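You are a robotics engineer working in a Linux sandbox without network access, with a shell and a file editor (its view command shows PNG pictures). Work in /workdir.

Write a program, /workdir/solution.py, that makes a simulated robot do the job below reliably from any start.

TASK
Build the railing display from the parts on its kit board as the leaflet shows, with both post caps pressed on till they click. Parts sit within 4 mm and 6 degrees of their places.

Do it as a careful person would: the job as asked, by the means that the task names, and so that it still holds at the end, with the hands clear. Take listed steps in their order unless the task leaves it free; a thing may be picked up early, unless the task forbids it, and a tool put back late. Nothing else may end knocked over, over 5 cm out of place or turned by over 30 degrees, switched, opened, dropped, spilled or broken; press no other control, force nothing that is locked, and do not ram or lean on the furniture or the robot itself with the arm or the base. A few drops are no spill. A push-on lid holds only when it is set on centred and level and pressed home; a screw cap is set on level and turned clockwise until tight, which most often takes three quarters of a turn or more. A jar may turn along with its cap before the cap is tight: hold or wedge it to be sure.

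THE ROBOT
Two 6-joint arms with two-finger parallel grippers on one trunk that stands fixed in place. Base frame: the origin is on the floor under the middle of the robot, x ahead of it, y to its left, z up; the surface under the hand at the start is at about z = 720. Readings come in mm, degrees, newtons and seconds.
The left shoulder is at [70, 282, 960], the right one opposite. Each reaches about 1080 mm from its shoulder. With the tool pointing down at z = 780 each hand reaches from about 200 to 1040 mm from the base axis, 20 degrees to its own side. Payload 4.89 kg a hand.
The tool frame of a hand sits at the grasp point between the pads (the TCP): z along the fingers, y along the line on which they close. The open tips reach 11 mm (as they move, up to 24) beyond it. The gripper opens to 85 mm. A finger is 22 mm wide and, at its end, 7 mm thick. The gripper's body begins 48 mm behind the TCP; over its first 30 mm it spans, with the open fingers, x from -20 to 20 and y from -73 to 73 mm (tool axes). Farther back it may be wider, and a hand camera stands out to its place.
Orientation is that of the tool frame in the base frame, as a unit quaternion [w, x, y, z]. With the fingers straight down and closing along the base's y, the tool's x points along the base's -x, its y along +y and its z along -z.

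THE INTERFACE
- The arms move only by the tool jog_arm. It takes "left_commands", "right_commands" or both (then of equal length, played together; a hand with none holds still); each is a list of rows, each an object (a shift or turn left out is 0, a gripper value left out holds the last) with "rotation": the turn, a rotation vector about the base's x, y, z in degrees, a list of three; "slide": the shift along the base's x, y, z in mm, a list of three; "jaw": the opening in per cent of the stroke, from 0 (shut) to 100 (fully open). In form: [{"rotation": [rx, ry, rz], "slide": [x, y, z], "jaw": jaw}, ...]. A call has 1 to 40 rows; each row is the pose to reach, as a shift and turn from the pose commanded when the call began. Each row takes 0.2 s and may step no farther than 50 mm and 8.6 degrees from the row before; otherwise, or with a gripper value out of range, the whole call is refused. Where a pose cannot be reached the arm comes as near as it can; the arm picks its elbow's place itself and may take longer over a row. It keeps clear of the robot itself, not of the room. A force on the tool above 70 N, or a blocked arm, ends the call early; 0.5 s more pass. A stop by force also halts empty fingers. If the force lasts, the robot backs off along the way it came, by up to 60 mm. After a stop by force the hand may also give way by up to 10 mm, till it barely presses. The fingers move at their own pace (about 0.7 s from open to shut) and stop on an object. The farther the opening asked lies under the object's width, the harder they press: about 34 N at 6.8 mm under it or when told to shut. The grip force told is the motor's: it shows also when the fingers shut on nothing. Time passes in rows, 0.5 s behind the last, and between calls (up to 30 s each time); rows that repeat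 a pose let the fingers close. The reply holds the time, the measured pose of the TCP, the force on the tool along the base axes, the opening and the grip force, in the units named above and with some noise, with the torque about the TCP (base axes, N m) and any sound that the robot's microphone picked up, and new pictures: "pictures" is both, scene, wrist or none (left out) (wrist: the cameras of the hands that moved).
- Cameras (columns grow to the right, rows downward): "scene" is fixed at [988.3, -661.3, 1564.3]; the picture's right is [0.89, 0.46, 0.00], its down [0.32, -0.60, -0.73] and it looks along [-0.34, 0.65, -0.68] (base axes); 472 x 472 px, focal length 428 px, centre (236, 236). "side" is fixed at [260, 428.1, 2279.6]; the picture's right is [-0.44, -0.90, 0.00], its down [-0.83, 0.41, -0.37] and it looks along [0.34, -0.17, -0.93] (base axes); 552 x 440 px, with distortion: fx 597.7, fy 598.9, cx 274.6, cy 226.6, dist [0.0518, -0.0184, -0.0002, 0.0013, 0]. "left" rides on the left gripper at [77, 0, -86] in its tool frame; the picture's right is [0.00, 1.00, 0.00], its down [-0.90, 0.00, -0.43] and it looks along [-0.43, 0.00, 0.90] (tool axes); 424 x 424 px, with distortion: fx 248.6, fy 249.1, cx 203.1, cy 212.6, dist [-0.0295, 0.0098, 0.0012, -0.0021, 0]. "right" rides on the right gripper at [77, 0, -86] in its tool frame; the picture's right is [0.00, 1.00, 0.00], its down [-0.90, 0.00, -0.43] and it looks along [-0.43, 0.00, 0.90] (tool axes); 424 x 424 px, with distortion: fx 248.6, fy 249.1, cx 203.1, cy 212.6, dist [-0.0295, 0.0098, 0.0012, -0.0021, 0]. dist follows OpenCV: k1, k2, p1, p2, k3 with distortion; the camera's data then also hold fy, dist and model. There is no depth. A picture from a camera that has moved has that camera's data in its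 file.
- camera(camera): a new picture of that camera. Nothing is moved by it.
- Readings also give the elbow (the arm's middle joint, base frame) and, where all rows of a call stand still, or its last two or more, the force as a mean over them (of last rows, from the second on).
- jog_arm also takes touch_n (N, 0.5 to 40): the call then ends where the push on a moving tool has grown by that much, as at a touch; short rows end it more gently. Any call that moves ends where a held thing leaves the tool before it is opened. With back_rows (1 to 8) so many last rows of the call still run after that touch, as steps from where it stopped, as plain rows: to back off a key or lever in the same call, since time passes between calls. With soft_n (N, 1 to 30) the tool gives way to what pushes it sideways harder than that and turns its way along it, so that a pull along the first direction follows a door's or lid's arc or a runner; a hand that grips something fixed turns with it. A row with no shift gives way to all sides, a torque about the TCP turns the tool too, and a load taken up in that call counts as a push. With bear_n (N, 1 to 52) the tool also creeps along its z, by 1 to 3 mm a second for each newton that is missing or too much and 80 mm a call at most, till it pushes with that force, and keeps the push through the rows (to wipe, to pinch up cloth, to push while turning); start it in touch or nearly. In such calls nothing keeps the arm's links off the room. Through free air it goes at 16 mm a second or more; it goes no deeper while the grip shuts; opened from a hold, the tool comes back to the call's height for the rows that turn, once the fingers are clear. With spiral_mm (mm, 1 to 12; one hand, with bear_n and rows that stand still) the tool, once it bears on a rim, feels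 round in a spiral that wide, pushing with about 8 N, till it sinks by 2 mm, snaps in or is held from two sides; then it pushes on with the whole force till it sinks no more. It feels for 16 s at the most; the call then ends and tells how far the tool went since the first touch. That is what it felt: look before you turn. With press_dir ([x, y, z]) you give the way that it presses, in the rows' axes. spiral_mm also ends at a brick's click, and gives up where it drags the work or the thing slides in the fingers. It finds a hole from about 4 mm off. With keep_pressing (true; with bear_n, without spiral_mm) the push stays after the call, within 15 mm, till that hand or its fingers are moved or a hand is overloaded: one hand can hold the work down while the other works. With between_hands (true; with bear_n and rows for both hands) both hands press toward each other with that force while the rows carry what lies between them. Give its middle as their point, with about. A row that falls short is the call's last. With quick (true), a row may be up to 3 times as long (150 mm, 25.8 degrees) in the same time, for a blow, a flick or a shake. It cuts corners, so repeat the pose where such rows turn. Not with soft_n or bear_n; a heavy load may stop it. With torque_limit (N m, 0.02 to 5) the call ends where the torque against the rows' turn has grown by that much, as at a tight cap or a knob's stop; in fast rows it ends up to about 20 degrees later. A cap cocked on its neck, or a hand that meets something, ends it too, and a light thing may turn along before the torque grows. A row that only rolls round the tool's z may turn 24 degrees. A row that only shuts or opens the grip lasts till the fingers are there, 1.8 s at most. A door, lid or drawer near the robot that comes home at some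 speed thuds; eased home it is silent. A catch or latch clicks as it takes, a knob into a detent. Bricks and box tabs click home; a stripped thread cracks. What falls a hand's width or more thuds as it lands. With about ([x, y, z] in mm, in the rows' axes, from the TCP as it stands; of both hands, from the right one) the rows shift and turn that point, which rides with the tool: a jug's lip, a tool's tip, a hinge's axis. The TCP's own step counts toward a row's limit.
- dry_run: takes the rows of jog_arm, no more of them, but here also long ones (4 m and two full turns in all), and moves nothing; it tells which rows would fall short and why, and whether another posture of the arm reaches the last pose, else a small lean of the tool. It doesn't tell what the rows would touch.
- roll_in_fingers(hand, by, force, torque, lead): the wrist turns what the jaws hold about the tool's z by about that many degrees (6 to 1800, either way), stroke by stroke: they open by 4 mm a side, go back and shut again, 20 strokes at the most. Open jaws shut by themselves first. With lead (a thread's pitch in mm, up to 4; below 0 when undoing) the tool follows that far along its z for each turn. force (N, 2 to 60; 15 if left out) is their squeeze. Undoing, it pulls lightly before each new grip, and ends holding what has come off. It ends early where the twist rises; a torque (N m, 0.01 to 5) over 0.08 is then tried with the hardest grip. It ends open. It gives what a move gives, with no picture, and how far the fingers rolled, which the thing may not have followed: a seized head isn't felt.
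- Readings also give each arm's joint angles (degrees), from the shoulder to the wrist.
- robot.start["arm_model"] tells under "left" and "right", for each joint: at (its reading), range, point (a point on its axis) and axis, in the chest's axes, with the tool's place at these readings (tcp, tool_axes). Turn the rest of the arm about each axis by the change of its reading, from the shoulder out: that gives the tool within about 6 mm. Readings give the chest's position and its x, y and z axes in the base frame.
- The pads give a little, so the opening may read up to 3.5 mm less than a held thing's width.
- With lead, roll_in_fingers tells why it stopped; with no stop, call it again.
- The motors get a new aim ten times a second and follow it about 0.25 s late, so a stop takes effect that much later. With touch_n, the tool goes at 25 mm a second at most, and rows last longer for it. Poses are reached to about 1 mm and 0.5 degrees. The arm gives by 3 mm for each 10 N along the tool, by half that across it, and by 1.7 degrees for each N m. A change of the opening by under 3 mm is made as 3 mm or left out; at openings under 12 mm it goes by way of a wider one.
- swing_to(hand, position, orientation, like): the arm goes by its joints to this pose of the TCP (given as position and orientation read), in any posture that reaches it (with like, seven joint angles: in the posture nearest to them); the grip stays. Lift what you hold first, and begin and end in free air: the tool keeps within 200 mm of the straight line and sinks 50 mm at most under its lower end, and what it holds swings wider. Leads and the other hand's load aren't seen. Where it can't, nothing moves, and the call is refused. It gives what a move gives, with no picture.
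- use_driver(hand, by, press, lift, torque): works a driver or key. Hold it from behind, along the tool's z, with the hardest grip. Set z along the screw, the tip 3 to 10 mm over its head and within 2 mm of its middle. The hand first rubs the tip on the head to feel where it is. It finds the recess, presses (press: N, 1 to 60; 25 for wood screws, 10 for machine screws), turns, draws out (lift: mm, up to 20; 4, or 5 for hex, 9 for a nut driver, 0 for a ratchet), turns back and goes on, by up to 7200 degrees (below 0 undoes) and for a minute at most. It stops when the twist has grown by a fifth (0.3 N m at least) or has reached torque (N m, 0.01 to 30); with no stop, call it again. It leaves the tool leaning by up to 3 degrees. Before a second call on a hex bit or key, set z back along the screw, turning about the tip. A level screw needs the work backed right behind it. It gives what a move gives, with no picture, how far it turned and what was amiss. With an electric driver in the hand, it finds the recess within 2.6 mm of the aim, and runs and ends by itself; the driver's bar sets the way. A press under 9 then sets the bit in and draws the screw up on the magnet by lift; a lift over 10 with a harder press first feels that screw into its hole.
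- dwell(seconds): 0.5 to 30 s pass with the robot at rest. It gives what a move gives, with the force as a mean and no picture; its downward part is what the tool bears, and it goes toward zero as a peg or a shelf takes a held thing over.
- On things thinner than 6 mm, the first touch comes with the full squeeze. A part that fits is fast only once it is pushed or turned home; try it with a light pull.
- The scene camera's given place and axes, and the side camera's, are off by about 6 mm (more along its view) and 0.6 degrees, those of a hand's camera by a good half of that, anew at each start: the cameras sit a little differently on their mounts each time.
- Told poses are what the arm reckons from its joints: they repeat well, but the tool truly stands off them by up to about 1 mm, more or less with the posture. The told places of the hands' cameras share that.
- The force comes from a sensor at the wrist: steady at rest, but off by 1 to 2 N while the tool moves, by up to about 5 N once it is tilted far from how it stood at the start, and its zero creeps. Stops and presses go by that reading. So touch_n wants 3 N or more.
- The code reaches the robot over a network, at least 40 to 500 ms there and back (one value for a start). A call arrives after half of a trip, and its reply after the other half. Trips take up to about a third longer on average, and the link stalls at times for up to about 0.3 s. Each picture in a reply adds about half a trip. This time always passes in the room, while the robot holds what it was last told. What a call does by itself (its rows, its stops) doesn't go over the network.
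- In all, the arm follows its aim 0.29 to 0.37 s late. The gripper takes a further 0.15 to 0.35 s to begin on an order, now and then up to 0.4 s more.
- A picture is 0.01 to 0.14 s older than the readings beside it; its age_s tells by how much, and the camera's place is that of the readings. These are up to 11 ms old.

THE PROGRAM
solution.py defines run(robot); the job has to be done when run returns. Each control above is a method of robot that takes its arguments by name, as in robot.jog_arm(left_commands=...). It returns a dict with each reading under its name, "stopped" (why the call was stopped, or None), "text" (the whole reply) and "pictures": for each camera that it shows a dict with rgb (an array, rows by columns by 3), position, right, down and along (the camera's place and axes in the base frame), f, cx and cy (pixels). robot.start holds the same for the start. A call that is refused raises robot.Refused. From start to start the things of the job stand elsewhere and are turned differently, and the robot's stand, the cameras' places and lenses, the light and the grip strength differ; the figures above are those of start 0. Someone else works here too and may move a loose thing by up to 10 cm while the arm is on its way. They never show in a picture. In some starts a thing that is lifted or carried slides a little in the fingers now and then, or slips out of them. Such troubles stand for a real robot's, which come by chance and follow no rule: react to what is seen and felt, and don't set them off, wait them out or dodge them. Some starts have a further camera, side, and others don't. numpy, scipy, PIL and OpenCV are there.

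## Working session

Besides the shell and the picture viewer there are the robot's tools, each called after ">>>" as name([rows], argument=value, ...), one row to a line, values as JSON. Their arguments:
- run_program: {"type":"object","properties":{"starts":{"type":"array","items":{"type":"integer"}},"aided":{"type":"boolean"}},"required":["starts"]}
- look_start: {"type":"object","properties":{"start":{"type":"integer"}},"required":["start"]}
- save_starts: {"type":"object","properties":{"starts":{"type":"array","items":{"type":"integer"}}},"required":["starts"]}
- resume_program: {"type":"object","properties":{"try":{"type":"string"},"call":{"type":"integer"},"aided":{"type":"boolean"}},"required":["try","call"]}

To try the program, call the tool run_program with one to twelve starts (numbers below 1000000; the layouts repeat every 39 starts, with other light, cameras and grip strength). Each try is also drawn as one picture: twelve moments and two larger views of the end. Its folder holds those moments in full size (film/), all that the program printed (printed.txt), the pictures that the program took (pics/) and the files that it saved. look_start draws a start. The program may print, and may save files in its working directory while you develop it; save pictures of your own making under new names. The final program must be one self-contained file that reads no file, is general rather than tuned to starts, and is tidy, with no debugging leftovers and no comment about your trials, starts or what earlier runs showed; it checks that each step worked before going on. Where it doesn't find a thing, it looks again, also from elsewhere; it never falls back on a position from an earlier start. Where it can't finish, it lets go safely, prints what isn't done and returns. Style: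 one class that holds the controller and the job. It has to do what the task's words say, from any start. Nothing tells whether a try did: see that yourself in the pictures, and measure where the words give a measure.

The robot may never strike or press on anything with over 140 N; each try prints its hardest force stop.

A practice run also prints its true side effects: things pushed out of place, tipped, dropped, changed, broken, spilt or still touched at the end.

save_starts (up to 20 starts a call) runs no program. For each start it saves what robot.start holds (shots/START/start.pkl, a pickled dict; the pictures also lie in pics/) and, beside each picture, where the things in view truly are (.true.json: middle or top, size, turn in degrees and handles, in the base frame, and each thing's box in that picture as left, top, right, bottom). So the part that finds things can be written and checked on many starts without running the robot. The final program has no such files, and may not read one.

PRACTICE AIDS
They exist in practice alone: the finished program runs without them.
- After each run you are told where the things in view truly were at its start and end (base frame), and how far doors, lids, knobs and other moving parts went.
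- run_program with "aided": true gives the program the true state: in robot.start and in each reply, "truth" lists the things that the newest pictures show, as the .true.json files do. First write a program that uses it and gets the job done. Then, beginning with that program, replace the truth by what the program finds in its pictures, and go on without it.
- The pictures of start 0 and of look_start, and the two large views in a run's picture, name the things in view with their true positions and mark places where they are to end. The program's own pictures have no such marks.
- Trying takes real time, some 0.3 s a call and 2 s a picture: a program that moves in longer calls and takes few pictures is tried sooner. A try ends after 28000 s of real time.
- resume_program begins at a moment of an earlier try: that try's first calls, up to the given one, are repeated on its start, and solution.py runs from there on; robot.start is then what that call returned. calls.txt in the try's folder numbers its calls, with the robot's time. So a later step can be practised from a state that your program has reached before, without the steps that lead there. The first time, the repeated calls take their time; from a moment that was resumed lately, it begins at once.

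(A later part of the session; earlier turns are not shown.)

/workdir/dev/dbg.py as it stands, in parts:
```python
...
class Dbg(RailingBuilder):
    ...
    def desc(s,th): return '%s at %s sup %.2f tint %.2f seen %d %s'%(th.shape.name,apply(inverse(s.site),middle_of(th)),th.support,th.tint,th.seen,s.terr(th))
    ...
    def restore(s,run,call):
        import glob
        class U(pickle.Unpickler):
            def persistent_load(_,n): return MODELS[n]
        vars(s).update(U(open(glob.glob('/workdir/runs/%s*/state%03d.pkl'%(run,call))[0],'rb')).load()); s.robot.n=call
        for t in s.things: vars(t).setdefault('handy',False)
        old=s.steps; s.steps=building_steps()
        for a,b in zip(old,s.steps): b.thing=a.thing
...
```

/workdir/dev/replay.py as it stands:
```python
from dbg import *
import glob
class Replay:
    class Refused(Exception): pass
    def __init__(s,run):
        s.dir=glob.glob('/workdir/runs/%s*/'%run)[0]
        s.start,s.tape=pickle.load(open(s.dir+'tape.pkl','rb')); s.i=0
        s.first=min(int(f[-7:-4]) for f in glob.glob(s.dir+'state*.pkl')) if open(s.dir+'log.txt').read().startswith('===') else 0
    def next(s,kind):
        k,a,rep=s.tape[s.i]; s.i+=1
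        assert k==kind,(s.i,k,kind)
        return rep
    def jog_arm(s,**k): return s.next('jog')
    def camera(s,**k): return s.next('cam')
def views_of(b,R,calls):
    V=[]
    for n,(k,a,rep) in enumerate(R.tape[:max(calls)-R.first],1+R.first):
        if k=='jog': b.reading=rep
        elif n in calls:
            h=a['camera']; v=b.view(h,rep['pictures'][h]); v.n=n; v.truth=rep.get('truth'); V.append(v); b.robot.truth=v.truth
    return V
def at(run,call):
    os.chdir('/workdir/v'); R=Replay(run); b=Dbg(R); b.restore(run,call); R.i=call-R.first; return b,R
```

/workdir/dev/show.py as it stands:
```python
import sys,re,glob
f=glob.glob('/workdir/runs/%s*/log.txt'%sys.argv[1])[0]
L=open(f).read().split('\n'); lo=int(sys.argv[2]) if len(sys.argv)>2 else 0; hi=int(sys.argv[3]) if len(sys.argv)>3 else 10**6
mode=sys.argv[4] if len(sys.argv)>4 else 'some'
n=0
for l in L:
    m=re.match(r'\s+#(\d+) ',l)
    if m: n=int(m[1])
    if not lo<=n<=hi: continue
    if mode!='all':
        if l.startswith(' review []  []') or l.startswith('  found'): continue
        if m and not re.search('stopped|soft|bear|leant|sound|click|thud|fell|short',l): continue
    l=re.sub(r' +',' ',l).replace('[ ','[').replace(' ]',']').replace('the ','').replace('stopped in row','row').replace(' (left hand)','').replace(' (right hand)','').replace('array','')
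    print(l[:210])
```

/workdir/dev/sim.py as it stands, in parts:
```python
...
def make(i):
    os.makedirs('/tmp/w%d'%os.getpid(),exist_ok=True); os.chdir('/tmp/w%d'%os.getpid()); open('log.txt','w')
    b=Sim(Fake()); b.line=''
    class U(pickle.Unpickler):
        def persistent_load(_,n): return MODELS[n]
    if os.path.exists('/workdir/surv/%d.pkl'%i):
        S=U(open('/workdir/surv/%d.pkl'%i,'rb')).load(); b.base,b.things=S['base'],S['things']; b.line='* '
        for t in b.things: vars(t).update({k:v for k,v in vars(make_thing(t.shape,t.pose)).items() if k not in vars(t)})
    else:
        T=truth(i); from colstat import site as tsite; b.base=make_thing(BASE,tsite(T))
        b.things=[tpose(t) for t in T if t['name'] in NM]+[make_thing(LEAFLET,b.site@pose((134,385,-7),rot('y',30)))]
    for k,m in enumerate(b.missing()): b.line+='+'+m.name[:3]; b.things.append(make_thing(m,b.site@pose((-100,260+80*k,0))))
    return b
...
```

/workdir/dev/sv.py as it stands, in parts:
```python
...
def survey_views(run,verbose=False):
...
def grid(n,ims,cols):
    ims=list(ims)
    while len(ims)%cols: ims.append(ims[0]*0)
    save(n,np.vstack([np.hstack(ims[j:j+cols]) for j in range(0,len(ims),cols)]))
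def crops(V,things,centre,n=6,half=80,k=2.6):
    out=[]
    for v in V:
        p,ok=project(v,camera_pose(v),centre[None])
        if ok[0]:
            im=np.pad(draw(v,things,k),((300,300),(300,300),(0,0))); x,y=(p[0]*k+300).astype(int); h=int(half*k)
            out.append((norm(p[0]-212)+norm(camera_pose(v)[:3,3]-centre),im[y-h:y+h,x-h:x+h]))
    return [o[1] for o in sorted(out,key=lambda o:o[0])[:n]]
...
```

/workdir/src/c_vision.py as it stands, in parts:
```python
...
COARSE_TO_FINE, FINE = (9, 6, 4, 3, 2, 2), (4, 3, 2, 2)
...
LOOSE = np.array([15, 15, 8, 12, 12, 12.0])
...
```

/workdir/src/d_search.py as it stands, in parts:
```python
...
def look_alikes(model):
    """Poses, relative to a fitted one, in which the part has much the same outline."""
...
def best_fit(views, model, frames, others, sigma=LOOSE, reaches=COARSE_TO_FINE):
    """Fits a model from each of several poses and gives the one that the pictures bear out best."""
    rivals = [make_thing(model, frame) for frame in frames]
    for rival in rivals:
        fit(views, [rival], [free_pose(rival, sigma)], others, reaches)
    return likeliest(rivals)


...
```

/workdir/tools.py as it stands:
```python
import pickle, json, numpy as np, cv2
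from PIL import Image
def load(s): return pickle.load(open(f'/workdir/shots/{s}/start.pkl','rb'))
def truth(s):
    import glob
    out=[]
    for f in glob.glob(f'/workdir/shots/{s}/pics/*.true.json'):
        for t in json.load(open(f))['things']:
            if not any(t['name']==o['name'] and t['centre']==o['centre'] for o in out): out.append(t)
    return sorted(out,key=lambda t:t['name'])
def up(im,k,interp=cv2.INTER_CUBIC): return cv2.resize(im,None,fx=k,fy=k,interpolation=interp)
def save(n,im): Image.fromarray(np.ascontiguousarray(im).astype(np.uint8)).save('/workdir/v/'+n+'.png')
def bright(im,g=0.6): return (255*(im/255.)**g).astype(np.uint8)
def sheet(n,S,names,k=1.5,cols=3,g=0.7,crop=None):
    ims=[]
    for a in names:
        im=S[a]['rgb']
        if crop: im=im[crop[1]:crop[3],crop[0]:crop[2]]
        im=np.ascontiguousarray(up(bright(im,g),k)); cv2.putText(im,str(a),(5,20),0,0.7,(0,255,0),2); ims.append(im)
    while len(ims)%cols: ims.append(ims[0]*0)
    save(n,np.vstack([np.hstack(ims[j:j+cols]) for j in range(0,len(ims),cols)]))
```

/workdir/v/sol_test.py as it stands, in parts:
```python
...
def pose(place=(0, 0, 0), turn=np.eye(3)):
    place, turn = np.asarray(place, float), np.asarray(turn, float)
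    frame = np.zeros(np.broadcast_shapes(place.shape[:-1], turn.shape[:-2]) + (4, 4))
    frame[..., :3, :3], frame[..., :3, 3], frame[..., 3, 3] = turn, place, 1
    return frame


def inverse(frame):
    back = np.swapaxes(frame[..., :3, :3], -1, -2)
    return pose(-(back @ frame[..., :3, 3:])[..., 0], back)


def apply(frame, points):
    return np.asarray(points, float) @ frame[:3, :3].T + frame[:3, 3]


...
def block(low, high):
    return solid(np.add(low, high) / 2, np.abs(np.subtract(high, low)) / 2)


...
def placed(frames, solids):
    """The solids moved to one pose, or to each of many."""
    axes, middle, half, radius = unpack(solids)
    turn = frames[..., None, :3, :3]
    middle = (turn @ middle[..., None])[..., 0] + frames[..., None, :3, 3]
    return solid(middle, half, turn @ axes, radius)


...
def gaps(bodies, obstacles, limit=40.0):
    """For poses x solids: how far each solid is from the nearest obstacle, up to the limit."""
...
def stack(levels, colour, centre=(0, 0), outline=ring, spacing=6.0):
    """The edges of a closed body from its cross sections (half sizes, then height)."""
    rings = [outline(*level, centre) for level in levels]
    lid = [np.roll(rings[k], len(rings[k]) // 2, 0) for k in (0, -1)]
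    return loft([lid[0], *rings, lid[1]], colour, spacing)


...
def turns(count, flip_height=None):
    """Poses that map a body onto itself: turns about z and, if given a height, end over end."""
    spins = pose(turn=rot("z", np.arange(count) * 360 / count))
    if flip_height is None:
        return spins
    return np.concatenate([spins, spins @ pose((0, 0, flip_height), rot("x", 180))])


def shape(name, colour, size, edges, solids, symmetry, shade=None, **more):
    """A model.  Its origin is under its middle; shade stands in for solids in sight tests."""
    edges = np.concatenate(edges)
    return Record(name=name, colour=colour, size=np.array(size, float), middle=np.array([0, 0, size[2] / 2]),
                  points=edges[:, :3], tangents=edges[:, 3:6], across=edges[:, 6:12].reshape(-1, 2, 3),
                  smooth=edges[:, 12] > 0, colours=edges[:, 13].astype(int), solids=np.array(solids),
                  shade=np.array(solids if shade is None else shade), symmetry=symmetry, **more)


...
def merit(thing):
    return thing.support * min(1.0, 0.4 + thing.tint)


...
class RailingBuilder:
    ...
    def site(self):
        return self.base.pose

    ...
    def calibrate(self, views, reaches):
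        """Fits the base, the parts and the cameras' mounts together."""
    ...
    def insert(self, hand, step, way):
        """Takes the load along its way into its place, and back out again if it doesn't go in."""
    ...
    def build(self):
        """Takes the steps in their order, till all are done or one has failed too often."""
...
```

View /workdir/v/t.jpg

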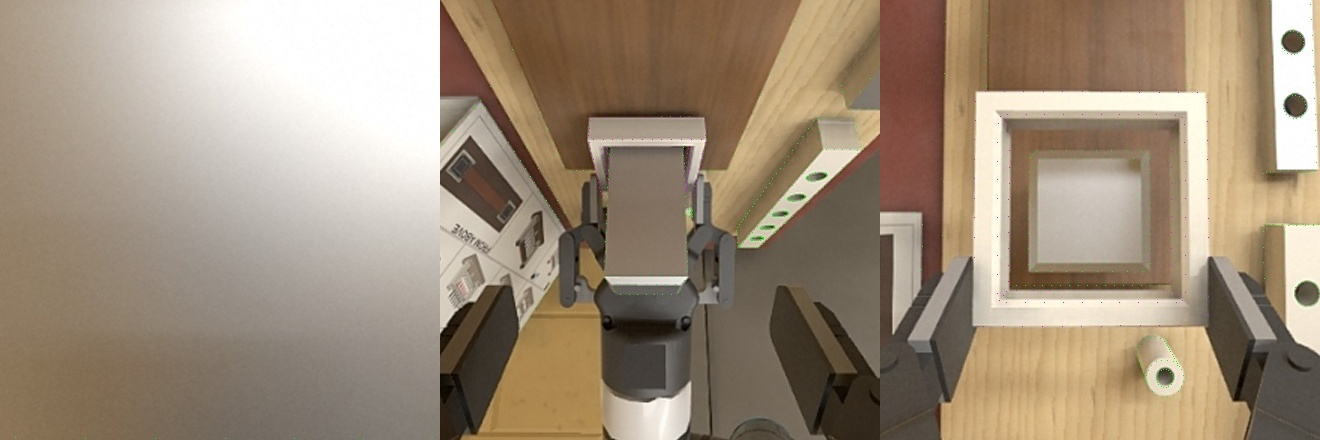

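```bash
cd /workdir && cat > /tmp/t.py <<'E'
import sys; sys.path.insert(0,'/workdir/dev')
from sv import *
ims=[]
for run,k in (('013_start25',0),('013_start31',0),('013_start37',0)):
    b,V=survey_views(run); b.calibrate(V,COARSE_TO_FINE)
    T=[t for t in b.robot.truth if 'sleeve' in t['name'] and t['tilt']>2]; print(run,[(apply(inverse(b.site),t['centre']).round(),t['yaw'],t['tilt']) for t in T])
    ims+=crops(V,[b.base],np.array(T[k]['centre']),4,95,2)
grid('t',ims,4)
E
python /tmp/t.py; grep -h "found sleeve" runs/013_start{25,31,37,7,8}/log.txt | cut -c1-150
```

```text
013_start25 [(array([  65., -569.,   98.]), -83.0, 23)]
013_start31 [(array([  74., -569.,   97.]), -90.0, 25)]
013_start37 [(array([  42., -551.,  100.]), 86.0, 35), (array([ -60., -568.,   97.]), 180.0, 32)]
  found sleeve at [  98.6 -409.3  110.2] sup 0.72 tint 0.73 seen 1040 vs truth [-0.5  0.6  0.1] yaw -169.5/-169 tilt 0.0/0
  found sleeve at [  60.3 -552.4  107.7] sup 0.50 tint 0.81 seen 536 vs truth [-3.8  7.9  7. ] yaw -83.9/-83 tilt 162.1/23
  found sleeve at [  60.6 -554.1  100. ] sup 0.53 tint 0.85 seen 474 vs truth [-3.6  6.2 -0.8] yaw -84.8/-83 tilt 161.6/23
  found sleeve at [   3.9 -295.1  109.8] sup 0.81 tint 0.76 seen 900 vs truth [ 0.4  0.3 -0.4] yaw -65.0/-65 tilt 0.1/0
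  found sleeve at [  43.  -337.2  109.9] sup 0.84 tint 0.84 seen 865 vs truth [-0.8  0.2 -0.3] yaw 71.5/72 tilt 0.0/0
  found sleeve at [  55.3 -557.1  101.3] sup 0.49 tint 0.84 seen 535 vs truth [-9.3  4.6  4.5] yaw 12.0/12 tilt 28.2/33
  found sleeve at [  58.  -365.1  109.9] sup 0.88 tint 0.76 seen 772 vs truth [ 0.   1.3 -0.4] yaw -54.1/-54 tilt 0.0/0
  found sleeve at [ 175.8 -516.    23.5] sup 0.86 tint 0.66 seen 582 vs truth [-0.6  1.  -0. ] yaw -83.3/-83 tilt 90.2/90
```

View /workdir/v/t.png

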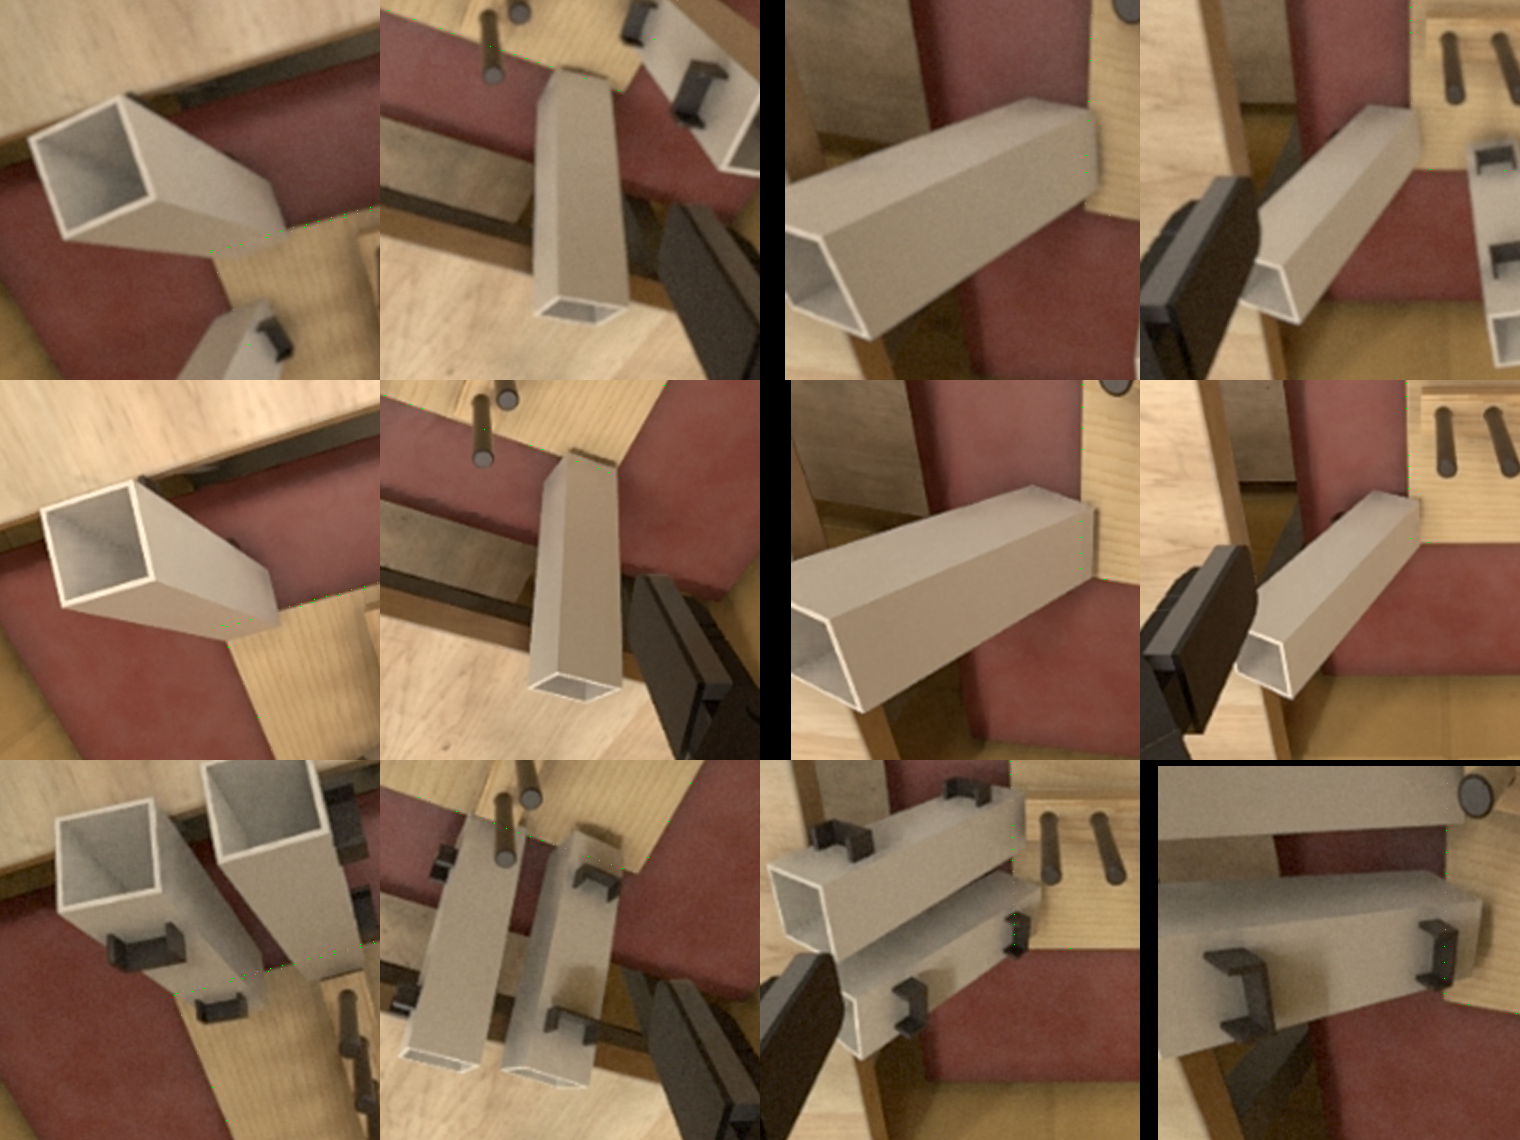

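```bash
cd /workdir && cat > /tmp/t.py <<'E'
import sys; sys.path.insert(0,'/workdir/dev')
from sv import *
import d_search
BENCH=shape('bench',PINE,(1,1,1),[stack([(300,200,-40),(300,200,0)],PINE)],[block((-300,-200,-40),(300,200,0))],turns(1))
for run in ('013_start25','013_start31','013_start37','013_start7'):
    b,V=survey_views(run); b.calibrate(V,COARSE_TO_FINE)
    V=[v for v in V if v.hand=='right']
    t=best_fit(V,BENCH,[b.site@pose((14,y-200,z)) for y in (-618,-628) for z in (140,149,158)],[],np.array([5,8,8,.01,.01,.01]))
    print(run,'bench',apply(inverse(b.site)@t.pose,(-300,200,0)),'%.2f'%t.support)
    for T in [t for t in b.robot.truth if 'sleeve' in t['name'] and t['tilt']>2]:
        R=rot('x',T['tilt'])@rot('z',T['yaw']); P=pose(np.array(T['centre'])-R@(9,0,110),R)
        th=best_fit(V,SLEEVE,[P@pose((0,0,0),rot('z',a)) for a in (0,-8,8)],[b.base])
        L=inverse(b.site)@th.pose
        print('  ',b.desc(th),'gaps',[int(gaps(placed(L,SLEEVE.solids),r[None]).min()) for r in (ROOM[0],ROOM[4],BASE.solids[4])],'rivals',np.array([merit(best_fit(V,SLEEVE,[f],[b.base],LOOSE,FINE)) for f in th.pose@look_alikes(SLEEVE)])*100)
E
python /tmp/t.py
```

```text
013_start25 bench [-284.  -634.3  147.3] 0.44
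   sleeve at [  64.5 -560.9  100.6] sup 0.74 tint 0.94 seen 490 vs truth [ 0.3  0.4 -1.1] yaw -84.1/-83 tilt 23.4/23 gaps [0, -10, 5] rivals [74.4 68.4 35.8 41.5 72.7 66.7 34.4 39.3]
013_start31 bench [-283.  -633.4  153.2] 0.55
   sleeve at [  75.  -559.9  100.5] sup 0.87 tint 0.91 seen 502 vs truth [ 1.   0.6 -0.6] yaw -90.2/-90 tilt 24.8/25 gaps [0, -12, 6] rivals [86.9 81.8 42.7 48.1 84.4 80.6 41.5 46.2]
013_start37 bench [-283.4 -633.5  152.5] 0.49
   sleeve at [  41.  -558.5   95.6] sup 0.76 tint 0.88 seen 848 vs truth [-0.4 -0.5  0.6] yaw 85.4/86 tilt 35.3/35 gaps [0, -11, 0] rivals [75.8 39.2 72.1 64.  51.1 36.6 71.9 63.4]
   sleeve at [ -51.3 -567.5   97.3] sup 0.79 tint 0.92 seen 552 vs truth [-0.3  0.3  0. ] yaw 179.7/180 tilt 32.0/32 gaps [0, -12, 8] rivals [78.7 76.1 59.  32.1 63.9 76.1 56.8 31.5]
013_start7 bench [-282.7 -632.7  154.8] 0.58
   sleeve at [  62.6 -561.7   97. ] sup 0.81 tint 0.94 seen 517 vs truth [-1.8 -0.  -0.2] yaw 11.8/12 tilt 32.4/33 gaps [0, -12, 2] rivals [80.5 36.3 50.1 80.3 71.  34.4 44.4 80. ]
```

```bash
cd /workdir && python dev/show.py 013_start33 436 500 all | cut -c1-260 | tail -12; for s in 19 10 31; do echo == $s; python dev/show.py 013_start$s | grep -B4 -A5 -m1 "no longer\|met something" | sed 's/drift.*//; s/grasp \[.*//' | grep -v "STEP\|grip change" | cut -c1-160; done
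```

```text
 #440 t1214 r n24 p[566.3 335.3 1050.4] f[-2.4 -1.1 -0.8] w85.2 right hand out of reach, approached as far as arm can: row 23 (row 23: arm would meet robot's body; short by 9.0 mm and 1.0 degrees)
 #441 t1215 r n1 p[566.5 335.2 1050.5] f[-2.5 -1.2 -0.5] w85.2 right hand out of reach, approached as far as arm can: row 1 (row 1: arm would meet robot's body; short by 14.0 mm and 2.0 degrees)
PRINT right hand fell short: None
 #442 t1220 l n19 p[520.2 448.9 1103.9] f[0.7 -5.2 10.9] w85.5 
 #443 t1222 l n1 p[520.3 449.1 1100.8] f[0.1 -6.7 14.2] w85.5 
 route right None cpu 0.4
 #444 t1224 l n2 p[519.7 450.2 1100.8] f[0. -6.6 15.] w85.5 
 route right None cpu 0.4
PRINT there is no clear way for right hand
PRINT The railing display is built and both caps have clicked.
END real 883 cpu 59

== 19
 #137 t329 r n13 touch4 p[841.1 -216.2 782.4] f[0.2 -0.7 -2.1] w55.9 row 11: TOUCH 
PICK left sleeve at [28.2 -363.3 28.3] sup 0.64 tint 0.64 seen 155 vs truth [1. 1.4 -0.2] yaw -98.2/-10 tilt 89.8/90 
 review [] GONE ['sleeve']
PRINT sleeve: sleeve is no longer where it was; trying again
 review [('han', ([-0.2, 1.1, 0.6, -0.4, 0. , -0.]))] []
 missing [] cpu 42
PICK right sleeve at [63.9 -400.7 28.3] sup 0.75 tint 0.76 seen 579 vs truth [0.6 0.1 -0.2] yaw -55.9/17 tilt 89.9/90 
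 measure #160 sleeve at [64.5 -401.2 72.1] sup 0.78 tint 0.31 seen 71 vs truth [0.2 -0.4 -0.4] yaw 123.5/-80 tilt 90.1/90 
== 10
 review [('lea', ([-0.2, 0.6, -0.9, 0.1, -0.4, -0.])), ('cap', ([1.4, 0.6, -0.8, 0.1, -0.3, 0.5]))] []
 missing [] cpu 31
PICK left collar at [-76.9 443.8 8.7] sup 0.85 tint 0.92 seen 210 vs truth [-0.2 1.5 -0.4] yaw 39.3/-51 tilt 0.0/0 
 review [] GONE ['collar']
PRINT collar: collar is no longer where it was; trying again
 route left None cpu 0.3
 route left None cpu 0.3
 route left None cpu 0.3
 route left None cpu 0.3
== 31
 missing ['sleeve'] cpu 142
PICK left collar at [-9.3 394.5 9.] sup 0.74 tint 0.94 seen 549 vs truth [-0.6 0.9 0.6] yaw 5.3/-175 tilt 0.1/0 
 review [('cap', ([1.4, -2. , -0.4, -0. , -0.3, -0.3])), ('col', ([0.7, -2. , -0.9, -1.6, 0.2, -0.1]))] []
 #144 t466 l n12 touch6 p[807.9 544.7 760.5] f[-1.5 0.3 0.] w85.2 row 12: TOUCH 
PRINT collar: fingers met something on their way to collar; trying again
 route left None cpu 0.3
 route left None cpu 0.3
 route left None cpu 0.3
 route left None cpu 0.4Traceback (most recent call last):
  File "/workdir/dev/show.py", line 14, in <module>
    print(l[:210])
    ~~~~~^^^^^^^^^
BrokenPipeError: [Errno 32] Broken pipe
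```

```bash
cd /workdir && cat > dev/grab.py <<'E'
"""replays tapes and stores the inputs of each measure_grip"""
from replay import *
import copy
class P(pickle.Pickler):
    def persistent_id(_,o): return o.name if isinstance(o,Record) and hasattr(o,'symmetry') else None
class G(Dbg):
    def overlay(s,*a): pass
    def save(s): pass
    def measure_grip(s,hand,views):
        V=[Record(**{**vars(v),'shades':None,'tints':None,'classes':None}) for v in views]
        with open('/workdir/grips/%s_%03d.pkl'%(s.name,s.robot.n),'wb') as f:
            P(f).dump(dict(hand=hand,views=V,truth=s.robot.truth,state={k:getattr(s,k) for k in ('base','things','load','grip','mounts')},reading={k:v for k,v in s.reading.items() if k not in('pictures','truth')}))
        super().measure_grip(hand,views)
os.makedirs('/workdir/grips',exist_ok=True)
for run in sys.argv[1:]:
    R=Replay(run); first=min(int(f[-7:-4]) for f in glob.glob(R.dir+'state*.pkl'))
    os.makedirs('/tmp/w%d'%os.getpid(),exist_ok=True); os.chdir('/tmp/w%d'%os.getpid())
    b=G(R); b.name=run; b.restore(run,first); R.i=first; f_job.print=lambda *a:None
    try: b.build()
    except Exception as e: print(repr(e)[:100])
    print(run,b.robot.n,len(R.tape),flush=True)
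E
export OMP_NUM_THREADS=1; (python dev/grab.py 013_start7 013_start19 013_start38 013_start31 > /tmp/a.txt 2>&1 & python dev/grab.py 013_start33 013_start3/ 013_start10 013_start25 013_start8 > /tmp/b.txt 2>&1; wait); cat /tmp/a.txt /tmp/b.txt | tail -20; ls grips | wc -l
```

```text
013_start7 531 537
013_start19 471 477
013_start38 102 111
013_start31 510 516
013_start33 436 444
Traceback (most recent call last):
  File "/workdir/dev/grab.py", line 16, in <module>
    R=Replay(run); first=min(int(f[-7:-4]) for f in glob.glob(R.dir+'state*.pkl'))
  File "/workdir/dev/replay.py", line 7, in __init__
    s.start,s.tape=pickle.load(open(s.dir+'tape.pkl','rb')); s.i=0
                               ~~~~^^^^^^^^^^^^^^^^^^^^^^^
FileNotFoundError: [Errno 2] No such file or directory: '/workdir/runs/013_start3/film/tape.pkl'
130
```

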